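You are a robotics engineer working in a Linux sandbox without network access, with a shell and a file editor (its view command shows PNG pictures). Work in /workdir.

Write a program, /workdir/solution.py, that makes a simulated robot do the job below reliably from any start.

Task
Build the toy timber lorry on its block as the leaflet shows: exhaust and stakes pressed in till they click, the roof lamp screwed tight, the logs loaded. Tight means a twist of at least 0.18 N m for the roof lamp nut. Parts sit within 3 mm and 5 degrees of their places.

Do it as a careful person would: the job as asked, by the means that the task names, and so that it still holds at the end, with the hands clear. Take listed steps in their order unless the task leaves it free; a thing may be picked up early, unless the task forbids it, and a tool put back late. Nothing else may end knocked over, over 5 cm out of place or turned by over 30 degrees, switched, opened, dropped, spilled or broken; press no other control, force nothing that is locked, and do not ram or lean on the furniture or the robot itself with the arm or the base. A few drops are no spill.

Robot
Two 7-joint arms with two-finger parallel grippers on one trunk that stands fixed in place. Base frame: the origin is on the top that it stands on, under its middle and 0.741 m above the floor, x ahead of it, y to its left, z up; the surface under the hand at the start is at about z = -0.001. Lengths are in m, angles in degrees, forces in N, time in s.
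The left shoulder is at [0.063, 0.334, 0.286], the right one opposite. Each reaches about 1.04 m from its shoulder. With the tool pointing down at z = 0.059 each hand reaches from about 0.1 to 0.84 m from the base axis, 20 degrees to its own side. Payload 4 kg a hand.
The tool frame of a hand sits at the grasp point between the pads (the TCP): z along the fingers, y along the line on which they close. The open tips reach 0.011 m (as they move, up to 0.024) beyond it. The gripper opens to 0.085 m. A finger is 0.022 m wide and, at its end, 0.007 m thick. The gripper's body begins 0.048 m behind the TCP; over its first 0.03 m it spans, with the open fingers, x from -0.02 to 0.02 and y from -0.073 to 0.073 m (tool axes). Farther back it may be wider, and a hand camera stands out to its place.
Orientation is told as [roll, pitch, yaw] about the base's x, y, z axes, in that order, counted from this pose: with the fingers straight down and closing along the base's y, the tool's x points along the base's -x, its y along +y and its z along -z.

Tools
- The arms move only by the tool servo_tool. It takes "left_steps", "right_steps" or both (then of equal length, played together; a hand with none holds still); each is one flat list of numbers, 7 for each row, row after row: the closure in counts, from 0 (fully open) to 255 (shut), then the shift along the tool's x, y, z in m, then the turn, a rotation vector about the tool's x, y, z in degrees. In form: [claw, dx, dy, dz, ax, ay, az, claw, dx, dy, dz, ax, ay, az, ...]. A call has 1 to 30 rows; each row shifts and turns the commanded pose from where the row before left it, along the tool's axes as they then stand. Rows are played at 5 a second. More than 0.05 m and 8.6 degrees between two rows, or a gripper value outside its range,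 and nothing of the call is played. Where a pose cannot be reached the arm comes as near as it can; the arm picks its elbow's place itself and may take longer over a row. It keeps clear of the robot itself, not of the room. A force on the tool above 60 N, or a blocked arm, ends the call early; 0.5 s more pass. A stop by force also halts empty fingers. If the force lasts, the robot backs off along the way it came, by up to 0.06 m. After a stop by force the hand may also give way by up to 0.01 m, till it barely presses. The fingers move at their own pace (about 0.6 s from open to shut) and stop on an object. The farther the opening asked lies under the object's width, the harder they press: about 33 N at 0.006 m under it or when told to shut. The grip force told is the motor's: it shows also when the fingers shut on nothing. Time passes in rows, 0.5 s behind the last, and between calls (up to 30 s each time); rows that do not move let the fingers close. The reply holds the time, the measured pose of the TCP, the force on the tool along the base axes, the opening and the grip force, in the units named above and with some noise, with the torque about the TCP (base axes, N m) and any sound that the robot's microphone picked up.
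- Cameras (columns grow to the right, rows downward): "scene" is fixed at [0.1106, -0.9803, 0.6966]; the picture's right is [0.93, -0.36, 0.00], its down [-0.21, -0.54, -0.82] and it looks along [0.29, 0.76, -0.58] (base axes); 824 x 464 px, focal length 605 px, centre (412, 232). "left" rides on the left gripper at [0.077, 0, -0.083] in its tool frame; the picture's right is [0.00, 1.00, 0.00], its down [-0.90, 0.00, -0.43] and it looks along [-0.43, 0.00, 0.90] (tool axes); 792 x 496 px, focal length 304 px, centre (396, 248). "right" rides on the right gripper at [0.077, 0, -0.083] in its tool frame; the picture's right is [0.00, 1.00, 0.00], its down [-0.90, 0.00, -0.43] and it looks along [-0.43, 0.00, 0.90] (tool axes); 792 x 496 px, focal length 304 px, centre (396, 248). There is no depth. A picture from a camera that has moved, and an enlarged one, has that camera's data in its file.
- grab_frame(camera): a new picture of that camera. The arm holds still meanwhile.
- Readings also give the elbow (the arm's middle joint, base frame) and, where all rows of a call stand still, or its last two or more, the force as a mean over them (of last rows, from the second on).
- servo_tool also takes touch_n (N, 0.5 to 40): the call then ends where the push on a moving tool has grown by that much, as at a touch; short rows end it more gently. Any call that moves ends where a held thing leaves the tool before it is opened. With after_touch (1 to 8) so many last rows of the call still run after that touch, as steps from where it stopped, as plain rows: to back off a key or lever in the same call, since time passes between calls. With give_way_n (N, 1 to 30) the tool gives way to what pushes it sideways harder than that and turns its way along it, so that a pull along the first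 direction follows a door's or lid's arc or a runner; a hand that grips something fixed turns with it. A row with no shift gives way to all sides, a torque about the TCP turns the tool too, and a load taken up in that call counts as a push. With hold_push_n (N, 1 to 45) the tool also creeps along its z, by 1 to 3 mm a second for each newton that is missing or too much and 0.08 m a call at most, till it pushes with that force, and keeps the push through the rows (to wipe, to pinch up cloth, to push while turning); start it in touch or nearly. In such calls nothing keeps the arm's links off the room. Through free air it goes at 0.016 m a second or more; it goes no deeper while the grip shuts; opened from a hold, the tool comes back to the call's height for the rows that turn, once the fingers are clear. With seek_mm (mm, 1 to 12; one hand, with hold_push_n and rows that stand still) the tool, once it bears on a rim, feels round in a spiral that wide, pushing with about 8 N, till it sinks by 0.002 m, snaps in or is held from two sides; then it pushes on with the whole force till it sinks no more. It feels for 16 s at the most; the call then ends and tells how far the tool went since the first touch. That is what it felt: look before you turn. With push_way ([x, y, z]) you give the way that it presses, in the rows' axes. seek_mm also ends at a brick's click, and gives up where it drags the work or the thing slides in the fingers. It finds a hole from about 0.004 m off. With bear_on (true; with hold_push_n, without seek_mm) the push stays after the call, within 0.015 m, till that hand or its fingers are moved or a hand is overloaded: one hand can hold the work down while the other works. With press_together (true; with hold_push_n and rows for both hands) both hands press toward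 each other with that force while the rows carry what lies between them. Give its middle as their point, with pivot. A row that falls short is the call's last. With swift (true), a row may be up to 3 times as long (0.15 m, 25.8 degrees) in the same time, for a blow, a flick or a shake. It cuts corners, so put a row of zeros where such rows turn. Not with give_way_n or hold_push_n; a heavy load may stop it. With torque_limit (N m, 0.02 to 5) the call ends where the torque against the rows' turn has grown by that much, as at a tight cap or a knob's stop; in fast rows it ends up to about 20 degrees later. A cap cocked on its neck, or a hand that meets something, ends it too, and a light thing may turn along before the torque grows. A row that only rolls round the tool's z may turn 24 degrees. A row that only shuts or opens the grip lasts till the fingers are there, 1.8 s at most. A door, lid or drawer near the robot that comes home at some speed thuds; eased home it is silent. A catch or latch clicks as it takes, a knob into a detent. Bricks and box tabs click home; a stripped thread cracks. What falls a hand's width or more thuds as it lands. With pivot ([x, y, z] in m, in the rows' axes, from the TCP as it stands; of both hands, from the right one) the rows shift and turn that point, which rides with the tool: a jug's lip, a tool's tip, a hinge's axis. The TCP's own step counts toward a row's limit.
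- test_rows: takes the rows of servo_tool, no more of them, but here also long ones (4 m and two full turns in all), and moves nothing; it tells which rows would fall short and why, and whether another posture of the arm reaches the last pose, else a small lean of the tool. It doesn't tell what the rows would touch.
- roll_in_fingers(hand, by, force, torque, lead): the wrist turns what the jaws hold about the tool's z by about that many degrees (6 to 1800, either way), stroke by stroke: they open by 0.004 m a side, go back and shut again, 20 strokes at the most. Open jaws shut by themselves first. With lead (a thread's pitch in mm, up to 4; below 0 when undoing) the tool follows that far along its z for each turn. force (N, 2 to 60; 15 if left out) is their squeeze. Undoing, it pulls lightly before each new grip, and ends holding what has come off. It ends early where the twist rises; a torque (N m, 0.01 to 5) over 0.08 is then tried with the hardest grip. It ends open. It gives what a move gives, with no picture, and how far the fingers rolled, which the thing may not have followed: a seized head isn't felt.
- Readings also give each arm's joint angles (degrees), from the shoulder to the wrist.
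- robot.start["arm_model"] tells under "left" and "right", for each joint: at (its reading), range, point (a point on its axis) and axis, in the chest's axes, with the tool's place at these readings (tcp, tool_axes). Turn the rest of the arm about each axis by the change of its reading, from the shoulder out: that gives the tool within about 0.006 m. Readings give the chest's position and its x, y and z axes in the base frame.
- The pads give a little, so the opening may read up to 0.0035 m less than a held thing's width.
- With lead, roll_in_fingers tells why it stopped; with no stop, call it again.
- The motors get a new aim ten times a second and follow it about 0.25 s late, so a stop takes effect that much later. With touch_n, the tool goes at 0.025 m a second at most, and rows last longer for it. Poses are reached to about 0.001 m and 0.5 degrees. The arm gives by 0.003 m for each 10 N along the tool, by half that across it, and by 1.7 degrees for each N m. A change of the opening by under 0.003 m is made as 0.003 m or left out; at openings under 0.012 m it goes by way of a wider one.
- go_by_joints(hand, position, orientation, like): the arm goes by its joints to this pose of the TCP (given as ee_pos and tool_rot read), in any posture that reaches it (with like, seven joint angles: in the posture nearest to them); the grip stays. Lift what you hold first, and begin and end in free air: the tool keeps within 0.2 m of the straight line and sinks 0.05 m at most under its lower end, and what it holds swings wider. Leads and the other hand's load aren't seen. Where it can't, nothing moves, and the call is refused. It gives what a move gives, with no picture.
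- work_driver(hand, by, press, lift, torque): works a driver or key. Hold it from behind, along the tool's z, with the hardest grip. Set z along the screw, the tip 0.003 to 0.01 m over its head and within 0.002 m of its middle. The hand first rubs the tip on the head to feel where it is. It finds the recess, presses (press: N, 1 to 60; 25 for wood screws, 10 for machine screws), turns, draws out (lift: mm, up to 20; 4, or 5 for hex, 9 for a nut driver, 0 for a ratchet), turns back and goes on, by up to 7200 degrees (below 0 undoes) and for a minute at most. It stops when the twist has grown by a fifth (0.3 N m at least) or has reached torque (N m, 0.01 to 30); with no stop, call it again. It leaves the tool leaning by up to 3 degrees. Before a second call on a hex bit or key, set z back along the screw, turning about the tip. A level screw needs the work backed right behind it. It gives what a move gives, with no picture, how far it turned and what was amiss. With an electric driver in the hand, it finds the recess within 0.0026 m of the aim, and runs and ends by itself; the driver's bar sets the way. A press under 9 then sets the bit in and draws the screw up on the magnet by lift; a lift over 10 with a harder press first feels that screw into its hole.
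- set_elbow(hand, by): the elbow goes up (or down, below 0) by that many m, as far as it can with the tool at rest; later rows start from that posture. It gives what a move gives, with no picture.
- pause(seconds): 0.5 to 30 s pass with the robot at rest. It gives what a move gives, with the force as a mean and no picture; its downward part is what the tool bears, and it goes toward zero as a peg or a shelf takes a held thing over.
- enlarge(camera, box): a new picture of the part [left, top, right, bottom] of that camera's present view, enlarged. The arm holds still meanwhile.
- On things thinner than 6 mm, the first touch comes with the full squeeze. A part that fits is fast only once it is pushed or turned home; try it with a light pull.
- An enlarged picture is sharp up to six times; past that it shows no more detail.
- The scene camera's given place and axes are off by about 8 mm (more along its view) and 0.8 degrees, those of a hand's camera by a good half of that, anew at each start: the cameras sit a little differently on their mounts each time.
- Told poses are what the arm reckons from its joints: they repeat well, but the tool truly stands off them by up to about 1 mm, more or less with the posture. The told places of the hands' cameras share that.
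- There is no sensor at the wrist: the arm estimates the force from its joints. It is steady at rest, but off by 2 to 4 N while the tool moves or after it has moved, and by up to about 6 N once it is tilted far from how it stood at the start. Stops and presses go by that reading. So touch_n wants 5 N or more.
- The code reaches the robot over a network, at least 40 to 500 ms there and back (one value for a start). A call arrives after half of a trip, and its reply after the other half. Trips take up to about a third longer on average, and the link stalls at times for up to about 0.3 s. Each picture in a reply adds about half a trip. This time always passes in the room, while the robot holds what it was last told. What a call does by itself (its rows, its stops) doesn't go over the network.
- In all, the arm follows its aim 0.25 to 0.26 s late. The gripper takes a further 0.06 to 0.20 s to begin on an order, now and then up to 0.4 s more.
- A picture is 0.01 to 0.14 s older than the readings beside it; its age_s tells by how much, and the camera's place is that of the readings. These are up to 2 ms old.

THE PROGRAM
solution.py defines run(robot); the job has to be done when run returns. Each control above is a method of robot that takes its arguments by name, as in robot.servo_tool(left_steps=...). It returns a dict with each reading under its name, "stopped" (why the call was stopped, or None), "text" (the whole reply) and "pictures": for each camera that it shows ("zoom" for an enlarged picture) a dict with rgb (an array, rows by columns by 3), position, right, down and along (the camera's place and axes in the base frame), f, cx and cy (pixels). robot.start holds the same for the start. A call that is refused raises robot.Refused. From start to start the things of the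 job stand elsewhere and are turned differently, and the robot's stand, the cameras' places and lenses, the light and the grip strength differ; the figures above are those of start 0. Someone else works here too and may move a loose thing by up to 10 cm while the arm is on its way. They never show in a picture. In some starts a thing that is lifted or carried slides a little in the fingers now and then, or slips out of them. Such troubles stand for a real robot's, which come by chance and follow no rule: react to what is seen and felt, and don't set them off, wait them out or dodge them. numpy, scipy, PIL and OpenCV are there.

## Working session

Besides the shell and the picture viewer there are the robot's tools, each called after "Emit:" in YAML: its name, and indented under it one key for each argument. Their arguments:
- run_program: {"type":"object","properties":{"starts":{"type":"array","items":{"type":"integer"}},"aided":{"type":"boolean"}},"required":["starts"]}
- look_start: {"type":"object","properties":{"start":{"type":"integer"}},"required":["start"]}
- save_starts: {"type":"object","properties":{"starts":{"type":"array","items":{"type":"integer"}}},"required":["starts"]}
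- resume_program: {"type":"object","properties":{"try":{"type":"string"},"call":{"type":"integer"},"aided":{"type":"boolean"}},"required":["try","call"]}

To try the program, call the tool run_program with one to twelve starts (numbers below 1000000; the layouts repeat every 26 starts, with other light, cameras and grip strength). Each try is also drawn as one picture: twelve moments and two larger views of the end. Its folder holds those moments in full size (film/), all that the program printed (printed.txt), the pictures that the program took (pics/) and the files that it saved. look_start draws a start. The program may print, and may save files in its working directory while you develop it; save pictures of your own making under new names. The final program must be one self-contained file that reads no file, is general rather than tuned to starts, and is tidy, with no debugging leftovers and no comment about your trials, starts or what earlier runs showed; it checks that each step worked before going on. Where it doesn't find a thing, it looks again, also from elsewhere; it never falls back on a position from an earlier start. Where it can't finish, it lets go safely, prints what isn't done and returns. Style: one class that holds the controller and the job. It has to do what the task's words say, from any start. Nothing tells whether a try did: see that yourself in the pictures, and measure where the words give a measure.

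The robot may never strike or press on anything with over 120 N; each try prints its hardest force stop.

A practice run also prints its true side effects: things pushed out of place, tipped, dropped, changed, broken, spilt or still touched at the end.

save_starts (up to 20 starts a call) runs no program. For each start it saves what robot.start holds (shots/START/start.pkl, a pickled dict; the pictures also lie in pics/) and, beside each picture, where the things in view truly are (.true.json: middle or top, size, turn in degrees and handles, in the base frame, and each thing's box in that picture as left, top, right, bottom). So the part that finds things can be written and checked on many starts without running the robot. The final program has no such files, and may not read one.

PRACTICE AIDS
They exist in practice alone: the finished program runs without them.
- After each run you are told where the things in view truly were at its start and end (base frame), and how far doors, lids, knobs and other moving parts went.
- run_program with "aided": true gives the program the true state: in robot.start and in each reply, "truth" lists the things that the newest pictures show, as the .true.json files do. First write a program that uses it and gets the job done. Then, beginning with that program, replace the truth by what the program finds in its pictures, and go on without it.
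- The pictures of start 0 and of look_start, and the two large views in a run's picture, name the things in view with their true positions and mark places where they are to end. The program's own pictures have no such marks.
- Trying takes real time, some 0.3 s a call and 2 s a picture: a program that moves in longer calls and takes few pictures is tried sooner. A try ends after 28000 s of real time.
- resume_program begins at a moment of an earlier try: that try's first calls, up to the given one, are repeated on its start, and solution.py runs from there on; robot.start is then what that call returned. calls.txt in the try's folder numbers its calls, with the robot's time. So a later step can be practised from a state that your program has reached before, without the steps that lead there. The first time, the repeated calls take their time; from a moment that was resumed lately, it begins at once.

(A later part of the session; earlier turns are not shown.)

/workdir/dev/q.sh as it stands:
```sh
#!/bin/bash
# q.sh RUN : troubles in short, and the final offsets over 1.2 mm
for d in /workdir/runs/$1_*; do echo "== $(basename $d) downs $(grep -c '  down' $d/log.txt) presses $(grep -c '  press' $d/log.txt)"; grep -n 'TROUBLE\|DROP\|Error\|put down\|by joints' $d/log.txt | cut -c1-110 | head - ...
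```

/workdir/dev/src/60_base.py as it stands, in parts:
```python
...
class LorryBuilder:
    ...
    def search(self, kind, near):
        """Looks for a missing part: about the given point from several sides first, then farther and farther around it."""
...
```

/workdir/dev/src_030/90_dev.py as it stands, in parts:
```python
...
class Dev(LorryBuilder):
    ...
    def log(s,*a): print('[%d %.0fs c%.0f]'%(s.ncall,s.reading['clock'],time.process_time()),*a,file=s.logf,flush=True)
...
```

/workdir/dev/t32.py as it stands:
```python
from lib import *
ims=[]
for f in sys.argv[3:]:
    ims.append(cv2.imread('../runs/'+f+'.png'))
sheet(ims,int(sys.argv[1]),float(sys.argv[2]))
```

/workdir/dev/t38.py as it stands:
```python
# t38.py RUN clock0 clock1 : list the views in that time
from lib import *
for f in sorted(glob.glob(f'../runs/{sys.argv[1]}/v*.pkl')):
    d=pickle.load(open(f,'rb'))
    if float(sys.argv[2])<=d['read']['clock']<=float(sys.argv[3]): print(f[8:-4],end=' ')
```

```bash
cd /workdir/dev; ./q.sh 032 14; grep -n -A60 'STEP wheel set \[-0.082' ../runs/032_start67/log.txt | cut -c1-190 | head -50
```

```text
== 032_start67 downs 3 presses 0
38:[61 175s c32] DROPPED underframe [0.399 0.03  0.096]
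42:[72 195s c34] TROUBLE the underframe slipped out 
97:[180 370s c41] DROPPED wheel set [0.243 0.377 0.103]
99:[255 601s c85] TROUBLE the wheel set is nowhere to be seen 
112:[352 888s c148] TROUBLE the wheel set is nowhere to be seen 
121:[439 1159s c206] TROUBLE the wheel set is nowhere to be seen 
132:[529 1440s c268] TROUBLE the wheel set is nowhere to be seen 
141:[614 1708s c325] TROUBLE the wheel set is nowhere to be seen 
146:[691 1955s c380] TROUBLE the wheel set is nowhere to be seen 
153:[775 2219s c437] TROUBLE the wheel set is nowhere to be seen 
160:[858 2472s c487] TROUBLE the wheel set is nowhere to be seen 
169:[942 2728s c537] TROUBLE the wheel set is nowhere to be seen 
176:[1025 2986s c591] TROUBLE the wheel set is nowhere to be seen 
181:[1104 3244s c646] TROUBLE the wheel set is nowhere to be seen 
    [103 240s c35] SITS underframe 0.7 -0.0 1.6  0.1 -0.0 -0.2 0.87
== 032_start68 downs 29 presses 0
338:[607 1244s c89] TROUBLE the log is not where it was 
372:[732 1577s c131] TROUBLE the log is not where it was 
380:[747 1608s c137] TROUBLE the fingers do not get down to the log 
388:[761 1635s c143] TROUBLE the fingers do not get down to the log 
396:[773 1660s c149] TROUBLE the fingers do not get down to the log 
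404:[786 1681s c155] TROUBLE the fingers do not get down to the log 
408:[792 1690s c158] TROUBLE the arm does not get there 
412:[798 1699s c161] TROUBLE the arm does not get there 
416:[804 1709s c164] TROUBLE the arm does not get there 
420:[810 1718s c167] TROUBLE the arm does not get there 
426:[824 1741s c172] TROUBLE the log is not where it was 
442:[852 1841s c211] TROUBLE the log does not keep still 
455:[871 1898s c237] TROUBLE the fingers do not get down to the log 
    [78 188s c30] SITS underframe -0.7 -0.5 1.5  -0.2 -0.0 -0.0 0.91
    [139 286s c35] SITS wheel set -0.5 0.3 1.5  -0.1 0.0 0.4 0.80
    [171 340s c37] SITS wheel set -0.8 -0.9 0.6  -0.4 0.0 0.0 0.84
    [361 825s c52] SITS nut -0.6 -2.2 -0.4  -1.6 0.1 -0.0 0.94
    [578 1185s c79] SITS log -5.5 1.3 -0.0  0.0 0.3 0.1 0.84
    [585 1202s c79] SITS log -5.2 1.2 0.3  0.0 0.0 0.1 0.84
== 032_start69 downs 31 presses 0
337:[630 1301s c77] TROUBLE the log has not stayed at its place 
349:[650 1392s c208] TROUBLE the log lies where no hand can grip it 
386:[772 1732s c247] DROPPED log [ 0.28  -0.057  0.18 ]
392:[788 1756s c253] TROUBLE the log slipped out 
398:[808 1808s c262] TROUBLE the log is not where it was 
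404:[822 1833s c271] TROUBLE the log is not where it was 
410:[836 1858s c281] TROUBLE the log is not where it was 
416:[850 1884s c290] TROUBLE the log is not where it was 
422:[864 1910s c301] TROUBLE the log is not where it was 
428:[878 1938s c313] TROUBLE the log is not where it was 
434:[892 1964s c323] TROUBLE the log is not where it was 
440:[906 1989s c333] TROUBLE the log is not where it was 
446:[920 2016s c343] TROUBLE the log is not where it was 
452:[934 2043s c354] TROUBLE the log is not where it was 
    [81 189s c32] SITS underframe -0.3 0.3 1.6  -0.3 0.0 -0.0 0.90
    [116 257s c36] SITS wheel set 0.9 -1.4 0.9  0.3 0.0 -0.2 0.81
    [353 671s c49] SITS cab 0.7 1.0 -0.8  -0.2 -0.1 0.0 0.94
    [400 931s c58] SITS nut 1.3 -0.3 -0.6  0.7 -2.2 -0.0 0.91
    [620 1274s c75] SITS log -6.9 0.6 1.2  0.0 -0.7 -0.1 0.66
    [630 1301s c75] SITS log -6.9 1.0 0.2  0.0 0.1 0.2 0.77
== 032_start70 downs 29 presses 0
289:[530 1061s c62] TROUBLE the log is not where it was 
334:[612 1201s c81] TROUBLE the log is not where it was 
    [768 1580s c121] SITS log -0.1 1.3 1.1  0.0 -1.7 -0.6 0.62
    [768 1580s c121] SITS log -6.0 1.2 -0.1  0.0 0.2 0.2 0.83
    [768 1580s c122] SITS log 1.6 0.2 0.2  -0.0 -0.0 0.0 0.57
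89:[165 345s c40] === STEP wheel set [-0.082  0.     0.045]
90-[165 345s c40] plan wheel set right 5.0 grip (0.0 37.9 36.5 | 180.0 0.0 180.0) pick (172.1 425.2 58.8 | 171.0 31.6 -64.3) put (368.6 -38.9 83.7 | -180.0 -0.3 96.0) 27
91-[169 352s c41] refit wheel set (191.5 459.0 22.8 | 7.7 -0.0 120.5) share 0.78 new 0.83 rating 0.88 [(98, 0)] err [-0.5 -1.   0.8] yaw -179 tilt 8
92-[169 352s c41] plan wheel set right 5.0 grip (0.0 37.9 36.5 | 180.0 0.0 180.0) pick (172.2 426.4 59.2 | 171.1 29.7 -63.9) put (368.6 -38.9 83.7 | -180.0 -0.3 96.0) 27
93-[173 358s c41] refit wheel set (191.3 459.8 22.1 | 7.5 -0.0 120.3) share 0.80 new 0.83 rating 0.98 [(180, 0)] err [-0.7 -0.2  0.1] yaw -180 tilt 8
94-[173 358s c41] plan wheel set right 4.9 grip (0.0 37.9 36.5 | 180.0 0.0 180.0) pick (171.7 427.2 58.4 | 171.3 29.7 -64.0) put (368.6 -38.9 83.7 | -180.0 -0.3 96.0) 27
95-[177 366s c41] gripped wheel set width 13.9 of 13.3 off (0.6 0.1 0.6 | 0.0 0.1 0.2) 31.6
96-[180 370s c41]   > servo_tool | stopped in row 6 (right hand): the held thing left the tool
97-[180 370s c41] DROPPED wheel set [0.243 0.377 0.103]
98-[181 372s c41]   HEARD ['heard: thud, thud']
99-[255 601s c85] TROUBLE the wheel set is nowhere to be seen 
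100-[259 612s c87] found wheel set (326.2 9.5 69.6 | -3.8 -7.8 96.7) False err [1.2 0.5 3.6] yaw -178 tilt 0
101-[264 621s c87] refit wheel set (326.1 8.3 50.1 | -0.1 0.0 96.0) share 0.76 new 0.83 rating 1.01 [(86, 0)] err [0.1 0.3 1.1] yaw 180 tilt 3
102-[264 621s c89] found wheel set (316.1 104.9 68.6 | -3.6 -11.4 95.8) False err [ 2.1 -4.1  2.6] yaw -0 tilt 5
103-[268 628s c89] refit wheel set (315.4 109.5 49.8 | -0.1 0.0 96.0) share 0.76 new 0.83 rating 1.00 [(66, 0)] err [ 0.4 -0.5  0.8] yaw -0 tilt 5
104-[271 634s c92] found wheel set (313.1 9.2 68.8 | 5.2 4.0 95.7) False err [-11.9   0.2   2.8] yaw -179 tilt 0
105-[275 643s c92] refit wheel set (326.5 7.4 58.6 | 0.5 0.0 96.2) share 0.44 new 0.49 rating 0.69 [(15, 0)] err [ 1.5 -1.6 -6.4] yaw -180 tilt 0
106-[295 723s c123] found wheel set (282.3 9.7 100.0 | 84.7 5.7 0.5) False err [ 20.3 -22.3  -1. ] yaw 84 tilt 0
107-[299 731s c123] refit wheel set (280.2 6.6 117.6 | 79.6 0.0 -61.4) share 0.21 new 0.21 rating 0.26 [(-39, 0)] err [ 18.2 -25.4  16.6] yaw 23 tilt 0
108-[303 739s c126] found wheel set (325.1 3.3 65.9 | -5.6 7.6 92.1) False err [ 0.1 -5.7 -0.1] yaw 177 tilt 0
109-[307 746s c127] refit wheel set (326.3 7.9 49.5 | -0.3 0.0 96.0) share 0.65 new 0.81 rating 0.90 [(59, 0)] err [ 0.3 -0.1  0.5] yaw 180 tilt 3
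110-[337 844s c141] found wheel set (326.3 114.4 72.6 | -6.3 4.3 96.5) False err [12.3  4.4 -0.4] yaw 1 tilt 5
111-[341 852s c141] refit wheel set (315.9 109.7 49.6 | -0.2 -0.0 96.1) share 0.67 new 0.80 rating 0.92 [(56, 0)] err [ 0.9 -0.3  0.6] yaw 0 tilt 5
112-[352 888s c148] TROUBLE the wheel set is nowhere to be seen 
113-[356 899s c149] found wheel set (325.9 9.4 68.3 | -3.7 -13.4 97.1) False err [0.9 0.4 2.3] yaw -178 tilt 0
114-[361 908s c150] refit wheel set (326.3 8.2 49.8 | -0.1 0.0 96.1) share 0.76 new 0.82 rating 1.01 [(84, 0)] err [0.3 0.2 0.8] yaw -180 tilt 3
115-[365 916s c154] found wheel set (326.3 10.7 68.3 | -3.6 -3.2 96.4) False err [1.3 1.7 2.3] yaw -179 tilt 0
116-[369 924s c154] refit wheel set (326.3 8.0 50.2 | -0.4 0.0 96.0) share 0.68 new 0.78 rating 0.93 [(69, 0)] err [ 0.3 -0.   1.2] yaw -180 tilt 3
117-[392 1012s c186] found wheel set (325.0 2.9 67.0 | -5.6 -10.2 94.3) False err [ 0.  -6.1  1. ] yaw 179 tilt 0
118-[396 1019s c186] refit wheel set (326.1 7.8 49.9 | -0.3 -0.0 96.0) share 0.63 new 0.75 rating 0.88 [(54, 0)] err [ 0.1 -0.2  0.9] yaw -180 tilt 3
119-[426 1118s c200] found wheel set (326.1 114.4 72.4 | -5.8 -2.6 97.1) False err [12.1  4.4 -0.6] yaw 1 tilt 5
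120-[430 1127s c200] refit wheel set (316.0 109.8 49.4 | 0.5 -0.0 96.1) share 0.67 new 0.79 rating 0.91 [(54, 0)] err [ 1.  -0.2  0.4] yaw 0 tilt 5
121-[439 1159s c206] TROUBLE the wheel set is nowhere to be seen 
122-[443 1170s c208] found wheel set (326.1 9.5 69.1 | -3.8 -12.3 97.1) False err [1.1 0.5 3.1] yaw -178 tilt 0
123-[448 1179s c208] refit wheel set (326.2 8.4 49.8 | -0.1 0.0 96.0) share 0.76 new 0.85 rating 1.01 [(89, 0)] err [0.2 0.4 0.8] yaw -180 tilt 3
124-[452 1188s c212] found wheel set (326.0 10.2 68.6 | -3.5 -3.2 96.7) False err [1.  1.2 2.6] yaw -178 tilt 0
125-[456 1196s c213] refit wheel set (326.3 8.0 50.1 | -0.5 0.0 95.9) share 0.65 new 0.76 rating 0.90 [(62, 0)] err [0.3 0.  1.1] yaw 180 tilt 3
126-[471 1257s c241] found wheel set (317.8 115.4 70.0 | 1.1 0.2 95.2) False err [ 3.8  5.4 -3. ] yaw -1 tilt 5
127-[475 1264s c241] refit wheel set (315.6 109.4 49.2 | 1.1 0.0 95.9) share 0.69 new 0.80 rating 0.92 [(57, 0)] err [ 0.6 -0.6  0.2] yaw -0 tilt 5
128-[478 1273s c245] found wheel set (317.9 115.5 70.2 | 1.1 4.3 95.5) False err [ 3.9  5.5 -2.8] yaw -0 tilt 5
129-[482 1281s c245] refit wheel set (315.7 109.5 49.4 | 1.0 0.0 95.9) share 0.69 new 0.80 rating 0.92 [(58, 0)] err [ 0.7 -0.5  0.4] yaw -0 tilt 5
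130-[485 1290s c249] found wheel set (326.4 9.2 69.9 | 1.3 -4.2 93.6) False err [1.4 0.2 3.9] yaw 179 tilt 0
131-[489 1297s c250] refit wheel set (326.8 8.1 48.6 | 0.3 0.0 96.2) share 0.74 new 0.85 rating 0.99 [(64, 0)] err [ 0.8  0.1 -0.4] yaw -180 tilt 3
132-[529 1440s c268] TROUBLE the wheel set is nowhere to be seen 
133-[533 1451s c270] found wheel set (326.2 9.5 69.2 | -3.6 -7.9 96.7) False err [1.2 0.5 3.2] yaw -178 tilt 0
134-[538 1460s c270] refit wheel set (326.2 8.3 49.8 | -0.1 -0.0 96.0) share 0.76 new 0.83 rating 1.01 [(85, 0)] err [0.2 0.3 0.8] yaw -180 tilt 3
135-[538 1460s c272] found wheel set (315.9 105.1 68.1 | -3.4 -11.5 95.8) False err [ 1.9 -3.9  2.1] yaw -0 tilt 5
136-[542 1467s c272] refit wheel set (315.5 109.5 50.0 | -0.1 -0.0 96.0) share 0.76 new 0.84 rating 0.99 [(67, 0)] err [ 0.5 -0.5  1. ] yaw -0 tilt 5
137-[567 1558s c305] found wheel set (325.0 3.0 66.5 | -5.3 9.4 92.1) False err [ 0.  -6.   0.5] yaw 177 tilt 0
138-[571 1567s c305] refit wheel set (326.2 7.8 50.2 | -0.4 0.0 96.0) share 0.65 new 0.77 rating 0.90 [(59, 0)] err [ 0.2 -0.2  1.2] yaw 180 tilt 3
```

```bash
cd /workdir/dev; grep -A75 'FORCED OFFSET' ../runs/032_start68/log.txt | cut -c1-190
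```

```text
[572 1178s c79] FORCED OFFSET -7
[572 1178s c79]   trim -7.5
[573 1180s c79]   trim -0.3
[573 1180s c79]   trim -0.3
[578 1185s c79] SITS log (-5.5 1.3 -0.0 | 0.0 0.3 0.1) 0.84
[585 1202s c79] lorry (0.3 -0.4 -0.3 | -0.1 -0.1 -0.1) 0.90
[585 1202s c79] host deck (0.1 -0.0 52.1 | -0.0 0.0 0.0)
[585 1202s c79] SITS log (-5.2 1.2 0.3 | 0.0 0.0 0.1) 0.84
[585 1202s c81] refit log (349.0 -130.3 78.0 | -0.0 -0.0 89.9) share 0.57 new 0.86 rating 0.78 [(63, 0)] err [1.  0.7 0. ] yaw 180 tilt 11
[588 1208s c82] found log (378.3 -131.9 78.3 | 5.0 -0.3 89.8) False err [30.3 -0.9  0.3] yaw 180 tilt 11
[592 1214s c83] refit log (381.0 -122.3 73.5 | 0.0 1.9 90.8) share 0.59 new 0.58 rating 0.40 [(13, 0)] err [33.   8.7 -4.5] yaw -179 tilt 11
[592 1214s c85] found log (178.5 -295.0 12.7 | -33.4 1.0 88.6) False err [5.5 7.  8.7] yaw -179 tilt 34
[596 1222s c85] refit log (177.1 -302.7 10.1 | -0.0 0.8 88.6) share 0.89 new 0.70 rating 1.14 [(45, 0)] err [ 4.1 -0.7  6.1] yaw -179 tilt 34
[600 1229s c87] found log (331.2 -135.7 79.7 | -7.1 0.1 89.9) False err [0.2 1.3 1.7] yaw 180 tilt 17
[604 1238s c88] refit log (332.3 -136.6 78.5 | -0.0 0.0 89.9) share 0.88 new 0.87 rating 1.13 [(33, 0)] err [1.3 0.4 0.5] yaw 180 tilt 17
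[607 1244s c89] refit log (331.8 -136.2 78.6 | 0.0 -0.0 89.9) share 0.88 new 0.86 rating 1.13 [(84, 0)] err [0.8 0.8 0.6] yaw 180 tilt 17
[607 1244s c89] TROUBLE the log is not where it was 
[607 1244s c112] plan log NONE
[611 1272s c113] refit log (331.9 -136.2 78.6 | 0.0 0.0 89.9) share 0.89 new 0.89 rating 1.14 [(49, 0)] err [0.9 0.8 0.6] yaw 180 tilt 17
[615 1279s c114] refit log (331.9 -136.9 78.4 | -0.0 0.0 89.8) share 0.88 new 0.88 rating 1.13 [(84, 0)] err [0.9 0.1 0.4] yaw 180 tilt 17
[615 1279s c114] bedded -6.312937720957534
[615 1279s c114] drag log left (331.9 -138.5 111.3 | -180.0 0.0 -90.2) [0.    0.006 0.   ]
[624 1306s c114]   > servo_tool | stopped in row 21 (left hand): TOUCH
[624 1306s c114]   down (0.5 -0.0 0.9 | 0.1 0.0 0.2) [-1.1, -0.8, 1.0]
[635 1333s c115] refit log (331.7 -136.0 78.5 | -0.0 0.0 89.8) share 0.88 new 0.87 rating 1.13 [(48, 0)] err [0.7 1.  0.5] yaw 180 tilt 15
[639 1340s c116] refit log (331.9 -137.0 78.3 | -0.0 0.0 89.8) share 0.88 new 0.86 rating 1.13 [(82, 0)] err [0.9 0.  0.3] yaw 180 tilt 15
[639 1340s c116] bedded -6.3522018261173425
[639 1340s c116] drag log left (331.9 -138.6 111.2 | -180.0 0.0 -90.2) [0.    0.006 0.   ]
[649 1370s c117]   > servo_tool | stopped in row 21 (left hand): TOUCH
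[649 1370s c117]   down (0.6 0.0 0.8 | 0.0 -0.1 0.0) [-0.6, 0.2, 1.9]
[659 1396s c117] refit log (331.6 -135.9 78.6 | -0.0 0.0 89.9) share 0.88 new 0.88 rating 1.13 [(48, 0)] err [0.6 1.1 0.6] yaw 180 tilt 13
[663 1403s c119] refit log (332.1 -136.7 78.3 | 0.0 0.0 89.8) share 0.88 new 0.88 rating 1.13 [(83, 0)] err [1.1 0.3 0.3] yaw 180 tilt 13
[663 1403s c119] bedded -6.057327590731854
[663 1403s c119] drag log left (332.1 -138.2 111.2 | -180.0 0.0 -90.2) [0.    0.006 0.   ]
[674 1435s c119]   > servo_tool | stopped in row 21 (left hand): TOUCH
[674 1435s c119]   down (-0.1 -0.3 1.3 | 0.0 0.0 -0.1) [0.4, 0.0, 1.8]
[685 1462s c120] refit log (331.5 -135.8 78.5 | 0.0 0.0 89.9) share 0.89 new 0.89 rating 1.14 [(49, 0)] err [0.5 1.2 0.5] yaw 180 tilt 11
[690 1471s c121] refit log (331.8 -136.7 78.2 | -0.0 0.0 89.8) share 0.87 new 0.85 rating 1.12 [(81, 0)] err [0.8 0.3 0.2] yaw 180 tilt 11
[690 1471s c121] bedded -6.106156136042262
[690 1471s c121] drag log left (331.8 -138.3 111.2 | -180.0 0.0 -90.2) [0.    0.006 0.   ]
[700 1500s c121]   > servo_tool | stopped in row 21 (left hand): TOUCH
[700 1500s c121]   down (-0.8 -0.4 1.0 | 0.0 0.2 0.0) [0.6, 0.5, 1.4]
[710 1524s c122] refit log (331.6 -135.8 78.5 | 0.0 0.0 89.8) share 0.86 new 0.86 rating 1.11 [(46, 0)] err [0.6 1.2 0.5] yaw 180 tilt 11
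[714 1531s c124] refit log (331.8 -136.6 78.3 | 0.0 0.0 89.8) share 0.86 new 0.86 rating 1.11 [(79, 0)] err [0.8 0.4 0.3] yaw 180 tilt 11
[714 1531s c124] === STEP log [-0.057  0.     0.086]
[714 1531s c127] plan log left 13.2 grip (13.7 0.0 24.4 | 180.0 15.0 180.0) pick (175.0 -316.0 28.4 | -176.0 14.8 89.1) put (340.7 -144.4 116.8 | 180.0 15.0 89.8) 23
[722 1559s c128] refit log (172.8 -302.4 3.4 | 0.0 -0.0 93.4) share 0.37 new 0.38 rating 0.62 [(-20, 0)] err [-0.2 -0.4 -0.6] yaw -175 tilt 34
[725 1563s c129] found log (174.2 -301.0 7.8 | -33.5 -1.4 87.7) False err [1.2 1.  3.8] yaw 180 tilt 34
[729 1569s c130] refit log (172.7 -302.6 4.2 | -0.0 0.0 88.0) share 0.97 new 0.97 rating 1.22 [(69, 0)] err [-0.3 -0.6  0.2] yaw 180 tilt 34
[732 1577s c131] refit log (173.5 -302.3 4.1 | 0.0 0.0 88.0) share 0.97 new 0.97 rating 1.22 [(141, 0)] err [ 0.5 -0.3  0.1] yaw -180 tilt 34
[732 1577s c131] TROUBLE the log is not where it was 
[732 1577s c133] plan log left 10.8 grip (2.0 0.0 23.3 | 180.0 15.0 180.0) pick (173.5 -304.4 27.4 | 180.0 15.0 88.0) put (340.8 -128.6 119.6 | -180.0 15.0 -90.2) 23
[738 1591s c134] refit log (173.2 -302.5 4.2 | 0.0 -0.0 88.0) share 0.89 new 0.92 rating 1.14 [(61, 0)] err [ 0.2 -0.5  0.2] yaw -180 tilt 34
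[738 1591s c135] plan log left 10.0 grip (-6.0 0.0 22.4 | 180.0 15.0 180.0) pick (173.4 -296.5 26.6 | -180.0 15.0 88.0) put (340.8 -136.7 118.7 | -180.0 15.0 -90.2) 23
[743 1598s c136] refit log (172.8 -302.4 4.5 | 0.0 -0.0 88.0) share 0.94 new 0.97 rating 1.19 [(133, 0)] err [-0.2 -0.4  0.5] yaw -180 tilt 34
[743 1598s c137] plan log left 9.6 grip (-6.0 0.0 22.4 | 180.0 15.0 180.0) pick (173.0 -296.4 26.9 | -180.0 15.0 88.0) put (340.8 -136.7 118.7 | -180.0 15.0 -90.2) 23
[746 1606s c137]   > servo_tool | stopped in row 4 (left hand): TOUCH
[746 1606s c137]   short (-1.6 -0.0 -5.1 | 0.1 -0.1 -0.1)
[747 1608s c137] TROUBLE the fingers do not get down to the log 
[747 1608s c139] plan log left 9.6 grip (-6.0 0.0 22.4 | 180.0 -15.0 0.0) pick (173.0 -296.4 26.9 | 180.0 -15.0 -92.0) put (340.8 -124.7 118.7 | -180.0 -15.0 -90.2) 23
[752 1619s c139] refit log (173.2 -302.0 4.2 | 0.0 0.0 88.0) share 0.99 new 0.99 rating 1.24 [(74, 0)] err [0.2 0.  0.2] yaw 180 tilt 34
[752 1619s c141] plan log left 9.9 grip (-6.0 0.0 22.4 | 180.0 -15.0 0.0) pick (173.4 -296.0 26.6 | 180.0 -15.0 -92.0) put (340.8 -124.7 118.7 | -180.0 -15.0 -90.2) 23
[756 1625s c142] refit log (173.4 -301.8 4.4 | 0.0 0.0 88.0) share 0.98 new 0.97 rating 1.23 [(143, 0)] err [0.4 0.2 0.4] yaw -180 tilt 34
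[756 1625s c143] plan log left 10.7 grip (2.0 0.0 23.3 | 180.0 -15.0 0.0) pick (173.3 -303.9 27.7 | -180.0 -15.0 -92.0) put (340.8 -132.7 119.6 | -180.0 -15.0 -90.2) 23
[759 1632s c143]   short (1.3 -0.4 -4.1 | 0.6 0.1 0.1)
[760 1633s c143]   short (1.3 -0.4 -4.1 | 0.6 0.1 0.1)
[761 1635s c143] TROUBLE the fingers do not get down to the log 
[761 1635s c145] plan log left 10.6 grip (2.0 0.0 23.3 | 180.0 15.0 180.0) pick (173.3 -303.9 27.7 | 180.0 15.0 88.0) put (340.8 -128.6 119.6 | -180.0 15.0 -90.2) 23
[765 1645s c145] refit log (173.4 -302.5 4.2 | 0.0 -0.0 88.1) share 0.92 new 0.92 rating 1.17 [(65, 0)] err [ 0.4 -0.5  0.2] yaw -180 tilt 34
[765 1645s c147] plan log left 10.7 grip (2.0 0.0 23.3 | 180.0 15.0 180.0) pick (173.4 -304.6 27.5 | 180.0 15.0 88.1) put (340.8 -128.6 119.6 | -180.0 15.0 -90.2) 23
[769 1651s c148] refit log (173.0 -302.6 4.5 | 0.0 -0.0 88.0) share 0.96 new 0.98 rating 1.21 [(139, 0)] err [-0.  -0.6  0.5] yaw -180 tilt 34
[769 1651s c149] plan log left 9.7 grip (-6.0 0.0 22.4 | 180.0 15.0 180.0) pick (173.2 -296.6 26.9 | 180.0 15.0 88.0) put (340.8 -136.7 118.7 | -180.0 15.0 -90.2) 23
[772 1658s c149]   > servo_tool | stopped in row 4 (left hand): TOUCH
[772 1658s c149]   short (-1.6 -0.1 -5.0 | -0.2 -0.0 -0.2)
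[773 1660s c149] TROUBLE the fingers do not get down to the log 
[773 1660s c151] plan log left 9.6 grip (-6.0 0.0 22.4 | 180.0 15.0 180.0) pick (173.2 -296.6 26.9 | 180.0 15.0 88.0) put (340.8 -136.7 118.7 | -180.0 15.0 -90.2) 23
```

```bash
cd /workdir/dev; sed -n 378,412p ../runs/032_start69/log.txt | cut -c1-190; echo; sed -n 397,456p ../runs/032_start68/log.txt | cut -c1-175 | grep -v refit; python t38.py 032_start68 1585 1600;  python t38.py 032_start69 1735 1810
```

```text
[754 1688s c244] plan log left 7.4 grip (0.0 0.0 23.2 | 180.0 0.0 180.0) pick (149.4 -266.9 24.5 | 169.1 -2.0 -91.8) put (336.9 -92.6 112.6 | -179.9 0.0 -94.7) 23
[761 1713s c244] refit log (144.3 -266.9 1.0 | 0.0 0.0 87.8) share 0.88 new 0.90 rating 1.13 [(57, 0)] err [-0.7  0.1  0. ] yaw 180 tilt 0
[761 1713s c245] plan log left 6.8 grip (0.0 0.0 23.2 | 180.0 0.0 180.0) pick (148.3 -267.1 23.8 | 170.0 -0.0 -92.2) put (336.9 -92.6 112.6 | -179.9 0.0 -94.7) 23
[765 1718s c246] refit log (144.3 -267.2 1.3 | 0.0 0.0 87.8) share 0.91 new 0.96 rating 1.16 [(122, 0)] err [-0.7 -0.2  0.3] yaw 180 tilt 0
[765 1718s c247] plan log left 6.8 grip (0.0 0.0 23.2 | 180.0 0.0 180.0) pick (148.4 -267.4 24.2 | 170.0 -0.0 -92.2) put (336.9 -92.6 112.6 | -179.9 0.0 -94.7) 23
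[769 1726s c247] gripped log width 16.0 of 16.3 off (-0.2 -0.5 0.1 | -0.1 0.0 -0.1) 44.3
[772 1732s c247]   HEARD ['heard: thud']
[772 1732s c247]   > servo_tool | stopped in row 11 (left hand): the held thing left the tool
[772 1732s c247] DROPPED log [ 0.28  -0.057  0.18 ]
[777 1738s c248] found log (341.2 -89.5 86.7 | -7.8 -3.1 86.1) False err [-3.8  4.5  5.7] yaw -180 tilt 11
[781 1743s c249] refit log (347.4 -90.1 83.4 | -0.0 0.2 85.4) share 0.77 new 0.79 rating 1.02 [(39, 0)] err [2.4 3.9 2.4] yaw 179 tilt 11
[781 1743s c251] found log (48.9 -37.6 3.1 | 11.6 0.3 69.1) False err [3.9 4.4 2.1] yaw -178 tilt 78
[785 1751s c252] refit log (45.0 -41.9 0.4 | 0.0 0.0 65.3) share 0.66 new 0.66 rating 0.81 [(24, 0)] err [-0.   0.1 -0.6] yaw 178 tilt 78
[788 1756s c253] refit log (45.0 -41.5 0.9 | 0.0 0.0 66.8) share 0.89 new 0.89 rating 1.11 [(115, 0)] err [-0.   0.5 -0.1] yaw 180 tilt 78
[788 1756s c253] TROUBLE the log slipped out 
[788 1756s c259] plan log NONE
[797 1792s c260] refit log (45.3 -42.0 0.4 | 0.0 -0.0 67.2) share 0.31 new 0.32 rating 0.45 [(-30, 0)] err [ 0.3  0.  -0.6] yaw -180 tilt 78
[801 1798s c260] found log (44.4 -41.3 -1.1 | -8.2 4.9 68.0) False err [-0.6  0.7 -2.1] yaw -179 tilt 78
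[805 1803s c261] refit log (44.9 -42.1 1.1 | 0.0 0.0 67.0) share 0.92 new 0.93 rating 1.17 [(63, 0)] err [-0.1 -0.1  0.1] yaw 180 tilt 78
[808 1808s c262] refit log (45.1 -41.8 0.7 | 0.0 0.0 67.0) share 0.65 new 0.39 rating 0.90 [(46, 0)] err [ 0.1  0.2 -0.3] yaw -180 tilt 78
[808 1808s c262] TROUBLE the log is not where it was 
[808 1808s c268] plan log NONE
[812 1818s c268] refit log (45.3 -42.0 0.3 | 0.0 -0.0 67.4) share 0.37 new 0.37 rating 0.52 [(-20, 0)] err [ 0.3  0.  -0.7] yaw -180 tilt 78
[815 1822s c270] found log (46.3 -42.3 -0.4 | -2.7 1.7 65.1) False err [ 1.3 -0.3 -1.4] yaw 178 tilt 78
[819 1829s c271] refit log (45.2 -42.0 1.1 | -0.0 0.0 67.0) share 0.94 new 0.95 rating 1.19 [(65, 0)] err [0.2 0.  0.1] yaw 180 tilt 78
[822 1833s c271] refit log (45.1 -41.8 0.5 | -0.0 -0.0 67.0) share 0.67 new 0.40 rating 0.92 [(51, 0)] err [ 0.1  0.2 -0.5] yaw 180 tilt 78
[822 1833s c271] TROUBLE the log is not where it was 
[822 1833s c277] plan log NONE
[826 1844s c278] refit log (45.3 -42.0 0.2 | 0.0 -0.0 67.2) share 0.38 new 0.36 rating 0.51 [(-18, 0)] err [ 0.3 -0.  -0.8] yaw -180 tilt 78
[829 1848s c279] found log (45.9 -42.6 -0.6 | 3.0 1.5 65.1) False err [ 0.9 -0.6 -1.6] yaw 178 tilt 78
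[833 1854s c280] refit log (45.1 -42.1 1.1 | 0.0 0.0 67.0) share 0.94 new 0.95 rating 1.19 [(65, 0)] err [ 0.1 -0.1  0.1] yaw 180 tilt 78
[836 1858s c281] refit log (45.1 -42.0 0.6 | -0.0 -0.0 67.0) share 0.66 new 0.40 rating 0.91 [(50, 0)] err [ 0.1 -0.  -0.4] yaw -180 tilt 78
[836 1858s c281] TROUBLE the log is not where it was 
[836 1858s c286] plan log NONE
[840 1869s c287] refit log (45.2 -42.3 0.2 | 0.0 -0.0 67.3) share 0.36 new 0.38 rating 0.48 [(-22, 0)] err [ 0.2 -0.3 -0.8] yaw -180 tilt 78

[773 1660s c151] plan log left 9.6 grip (-6.0 0.0 22.4 | 180.0 15.0 180.0) pick (173.2 -296.6 26.9 | 180.0 15.0 88.0) put (340.8 -136.7 118.7 | -180.0 15.0 -90.2) 23
[777 1665s c153] plan log left 10.7 grip (2.0 0.0 23.3 | 180.0 15.0 180.0) pick (172.5 -299.9 26.7 | 180.0 15.0 88.9) put (340.8 -128.6 119.6 | -180.0 15.0 -90.2) 23
[781 1671s c155] plan log left 9.7 grip (-6.0 0.0 22.4 | 180.0 15.0 180.0) pick (173.0 -296.3 26.9 | 180.0 15.0 88.0) put (340.8 -136.7 118.7 | -180.0 15.0 -90.2) 23
[784 1678s c155]   short (-2.4 -0.2 -4.9 | 0.0 -0.2 0.1)
[785 1679s c155]   short (-2.4 -0.2 -4.9 | 0.0 -0.1 0.1)
[786 1681s c155] TROUBLE the fingers do not get down to the log 
[786 1681s c156] plan log left 11.1 grip (14.0 0.0 23.3 | 180.0 15.0 180.0) pick (172.3 -316.4 27.8 | 180.0 15.0 88.0) put (340.7 -144.7 115.6 | 180.0 15.0 89.8) 23
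[790 1686s c158] plan log left 12.0 grip (14.0 0.0 23.3 | 180.0 15.0 180.0) pick (172.4 -316.5 26.8 | 180.0 15.0 89.2) put (340.7 -144.7 115.6 | 180.0 15.0 89.8) 23
[792 1690s c158] TROUBLE the arm does not get there 
[792 1690s c159] plan log left 11.9 grip (14.0 0.0 23.3 | 180.0 15.0 180.0) pick (172.4 -316.5 26.8 | 180.0 15.0 89.2) put (340.7 -144.7 115.6 | 180.0 15.0 89.8) 23
[796 1695s c161] plan log left 11.5 grip (14.0 0.0 23.3 | 180.0 15.0 180.0) pick (172.8 -316.5 27.6 | 180.0 15.0 88.0) put (340.7 -144.7 115.6 | 180.0 15.0 89.8) 23
[798 1699s c161] TROUBLE the arm does not get there 
[798 1699s c162] plan log left 11.5 grip (14.0 0.0 23.3 | 180.0 15.0 180.0) pick (172.8 -316.5 27.6 | 180.0 15.0 88.0) put (340.7 -144.7 115.6 | 180.0 15.0 89.8) 23
[802 1704s c164] plan log left 11.4 grip (14.0 0.0 23.3 | 180.0 15.0 180.0) pick (172.7 -316.5 27.5 | 180.0 15.0 88.0) put (340.7 -144.7 115.6 | 180.0 15.0 89.8) 23
[804 1709s c164] TROUBLE the arm does not get there 
[804 1709s c165] plan log left 11.4 grip (14.0 0.0 23.3 | 180.0 15.0 180.0) pick (172.7 -316.5 27.5 | 180.0 15.0 88.0) put (340.7 -144.7 115.6 | 180.0 15.0 89.8) 23
[808 1714s c167] plan log left 11.4 grip (14.0 0.0 23.3 | 180.0 15.0 180.0) pick (172.6 -316.6 27.6 | 180.0 15.0 88.0) put (340.7 -144.7 115.6 | 180.0 15.0 89.8) 23
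[810 1718s c167] TROUBLE the arm does not get there 
[810 1718s c169] plan log left 11.4 grip (14.0 0.0 23.3 | 180.0 15.0 180.0) pick (172.6 -316.6 27.6 | 180.0 15.0 88.0) put (340.7 -144.7 115.6 | 180.0 15.0 89.8) 23
[817 1728s c171] found log (174.3 -301.0 8.0 | -33.9 -1.5 87.7) False err [1.3 1.  4. ] yaw 180 tilt 34
[824 1741s c172] TROUBLE the log is not where it was 
[824 1741s c179] plan log NONE
[831 1762s c186] plan log NONE
[831 1762s c192] plan log NONE
[831 1762s c198] plan log left 14.7 grip (2.1 -0.0 -21.2 | 0.0 -45.0 180.0) pick (173.5 -304.1 25.3 | 180.0 45.0 88.0) put (454.9 -4.5 34.7 | 180.0 45.0 89.6) 23
[836 1790s c200] plan log left 13.8 grip (-9.9 -0.0 -21.2 | 0.0 -45.0 180.0) pick (173.3 -292.3 25.2 | 180.0 45.0 88.1) put (455.0 7.5 34.7 | 180.0 45.0 89.6) 23
[840 1797s c203] plan log left 12.5 grip (18.0 0.0 22.4 | 180.0 -15.0 180.0) pick (173.4 -283.8 26.9 | -180.0 -15.0 -91.9) put (454.7 -20.4 35.9 | 180.0 -15.0 89.6) 23
[844 1811s c207] plan log left 16.6 grip (9.9 -0.0 21.2 | 180.0 45.0 0.0) pick (173.8 -291.8 25.6 | 180.0 45.0 88.1) put (455.0 7.5 34.7 | 180.0 45.0 89.6) 23
[848 1827s c210] plan log left 12.6 grip (18.0 0.0 22.4 | 180.0 -15.0 180.0) pick (173.5 -283.8 26.9 | 180.0 -15.0 -91.9) put (454.7 -20.4 35.9 | 180.0 -15.0 89.6) 23
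[852 1841s c211] TROUBLE the log does not keep still 
[852 1841s c216] plan log NONE
[858 1857s c223] plan log NONE
[858 1857s c229] plan log NONE
[858 1857s c232] plan log left 14.6 grip (9.9 -0.0 21.2 | 180.0 45.0 0.0) pick (173.8 -292.4 25.1 | 180.0 45.0 88.0) put (455.0 7.5 34.7 | 180.0 45.0 89.6) 23
[863 1882s c234] plan log left 14.4 grip (9.9 -0.0 21.2 | 180.0 45.0 0.0) pick (173.5 -292.0 25.3 | -180.0 45.0 88.2) put (455.0 7.5 34.7 | 180.0 45.0 89.6) 23
[867 1889s c237] plan log left 14.1 grip (9.9 -0.0 21.2 | 180.0 45.0 0.0) pick (173.4 -292.0 25.9 | 180.0 45.0 88.1) put (455.0 7.5 34.7 | 180.0 45.0 89.6) 23
[870 1896s c237]   > servo_tool | stopped in row 4 (left hand): TOUCH
[870 1896s c237]   short (-3.4 -0.2 -3.3 | -0.2 -0.4 0.0)
[871 1898s c237] TROUBLE the fingers do not get down to the log 
032_start68/v104 032_start68/v105 032_start69/v101 032_start69/v102 032_start69/v103 032_start69/v104 032_start69/v105 032_start69/v106 032_start69/v107 032_start69/v108 
```

```bash
cd /workdir/dev; cat > t49.py <<'E'
# real drops: where picked, where dropped, where found
import glob,re,numpy as np
num=lambda s:[float(x) for x in re.findall(r'-?\d+\.?\d*',s)]
for f in sorted(glob.glob('../runs/0[23]*/log.txt')):
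    L=open(f).read().splitlines()
    for i,l in enumerate(L):
        if 'DROPPED' in l and not any('FORCED' in x for x in L[max(0,i-5):i]):
            kind=re.search(r'DROPPED (.*) \[',l).group(1);at=np.array(num(l[l.rindex('['):]))*1e3
            pk=[x for x in L[:i] if ' pick ' in x][-1];pk=np.array(num(pk[pk.index('pick'):])[:3])
            j=next((k for k in range(i,len(L)) if 'TROUBLE' in L[k]),len(L)-1);rf=[x for x in L[i:j] if 'refit' in x]
            fd=np.array(num(rf[-1][rf[-1].index('('):])[:3]) if rf and 'slipped' in L[j] else np.full(3,np.nan)
            print(f[8:-8],'%-10s'%kind,'carried %4.0f up %3.0f'%(np.linalg.norm((at-pk)[:2]),at[2]-pk[2]),'went',(fd-at)[:2].round(),'dir',((at-pk)[:2]/max(np.linalg.norm((at-pk)[:2]),1)).round(1),'thud' if any('thud' in x for x in L[i-2:j]) else '')
E
python t49.py
```

```text
021_start2 stake      carried  120 up  76 went [ -3. 195.] dir [0.6 0.8] 
021_start4 stake      carried   54 up  51 went [  6. -14.] dir [0.1 1. ] 
023_start4 wheel set  carried  193 up 104 went [-56.  31.] dir [ 0.5 -0.9] 
025_start21 exhaust    carried  199 up  71 went [14. 52.] dir [-0. -1.] 
025_start21 exhaust    carried  101 up 107 went [-36. -58.] dir [-0. -1.] thud
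025_start21 stake      carried   55 up  60 went [ 28. -10.] dir [0.3 0.9] 
025_start25 wheel set  carried  379 up  91 went [-84. -82.] dir [-0. -1.] 
025_start4 deck       carried    1 up  41 went [ 1. -6.] dir [-0.2 -0.8] 
025_start4 deck       carried   82 up 125 went [-22. -40.] dir [0.7 0.7] 
025_start4 log        carried    0 up  16 went [-1.  4.] dir [-0.1  0.4] 
027_start31 wheel set  carried  296 up  65 went [-29.  68.] dir [ 0.5 -0.9] 
027_start31 bonnet     carried    1 up  55 went [6. 8.] dir [ 0.1 -1. ] 
027_start31 bonnet     carried  164 up  60 went [-29. -18.] dir [ 0.1 -1. ] 
028_start32 log        carried    2 up  40 went [75.  9.] dir [0.2 1. ] 
028_start32 log        carried   77 up  64 went [ -1. -25.] dir [0.1 1. ] 
028_start36 cab        carried  347 up 166 went [33. 46.] dir [-0.5 -0.9] thud
028_start39 wheel set  carried    1 up  16 went [-11.  40.] dir [0.9 0.4] 
028_start41 log        carried    1 up  40 went [-2. -1.] dir [ 0.8 -0.5] 
029_start47 cab        carried    1 up  39 went [ 8. -4.] dir [-0.7  0.4] 
029_start48 underframe carried    1 up  38 went [ 1. -6.] dir [0.2 0.8] 
029_start49 wheel set  carried    0 up  40 went [-7. 23.] dir [-0.2 -0.4] 
029_start49 stake      carried  185 up  89 went [109. 127.] dir [0.1 1. ] 
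029_start50 wheel set  carried    1 up  41 went [-60.   3.] dir [-0.5  0.5] 
029_start50 log        carried    0 up  17 went [-6. -1.] dir [0.5 0. ] 
029_start52 bonnet     carried  117 up  55 went [-39.  27.] dir [ 0.9 -0.5] 
029_start53 wheel set  carried  224 up 101 went [nan nan] dir [ 0.5 -0.9] 
030_start58 bonnet     carried   98 up 104 went [ 8. 29.] dir [-0.7 -0.7] 
031_start60 wheel set  carried    1 up  40 went [  1. -36.] dir [ 0.4 -0.5] 
031_start62 log        carried  159 up  91 went [ -1. -43.] dir [-0.3  1. ] 
031_start62 log        carried  141 up  80 went [ 17. -12.] dir [0.2 1. ] 
031_start62 log        carried    1 up  10 went [-1.  0.] dir [0.9 0.5] 
031_start65 stake      carried  108 up  93 went [ -9. -18.] dir [0.5 0.9] thud
032_start67 underframe carried   50 up  65 went [39. 21.] dir [-0.8 -0.5] 
032_start67 wheel set  carried   87 up  45 went [nan nan] dir [ 0.8 -0.6] thud
032_start69 log        carried  248 up 156 went [-235.   16.] dir [0.5 0.8] thud
```

```bash
cd /workdir/dev; python t38.py 032_start67 350 420; python t32.py 3 0.8 032_start68/v104 032_start68/v105 032_start69/v103 032_start69/v104 $(python t38.py 032_start67 356 385 | cut -d' ' -f1-2); sed -n 176,186p ../runs/032_start67/calls.txt; ls ../runs/032_start67/film
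```

```text
032_start67/v029 032_start67/v030 032_start67/v031 032_start67/v032 032_start67/v033 032_start67/v034 176 364.1 s servo_tool
177 365.5 s servo_tool
178 366.9 s servo_tool
179 368.4 s servo_tool
180 370.4 s servo_tool
181 372.0 s servo_tool
182 373.4 s servo_tool
183 378.7 s servo_tool
184 380.1 s pause
185 380.4 s enlarge
186 382.9 s servo_tool
00_0s.png
01_53s.png
02_175s.png
03_275s.png
04_534s.png
05_830s.png
06_1149s.png
07_1429s.png
08_1981s.png
09_2437s.png
10_3165s.png
11_3504s.png
```

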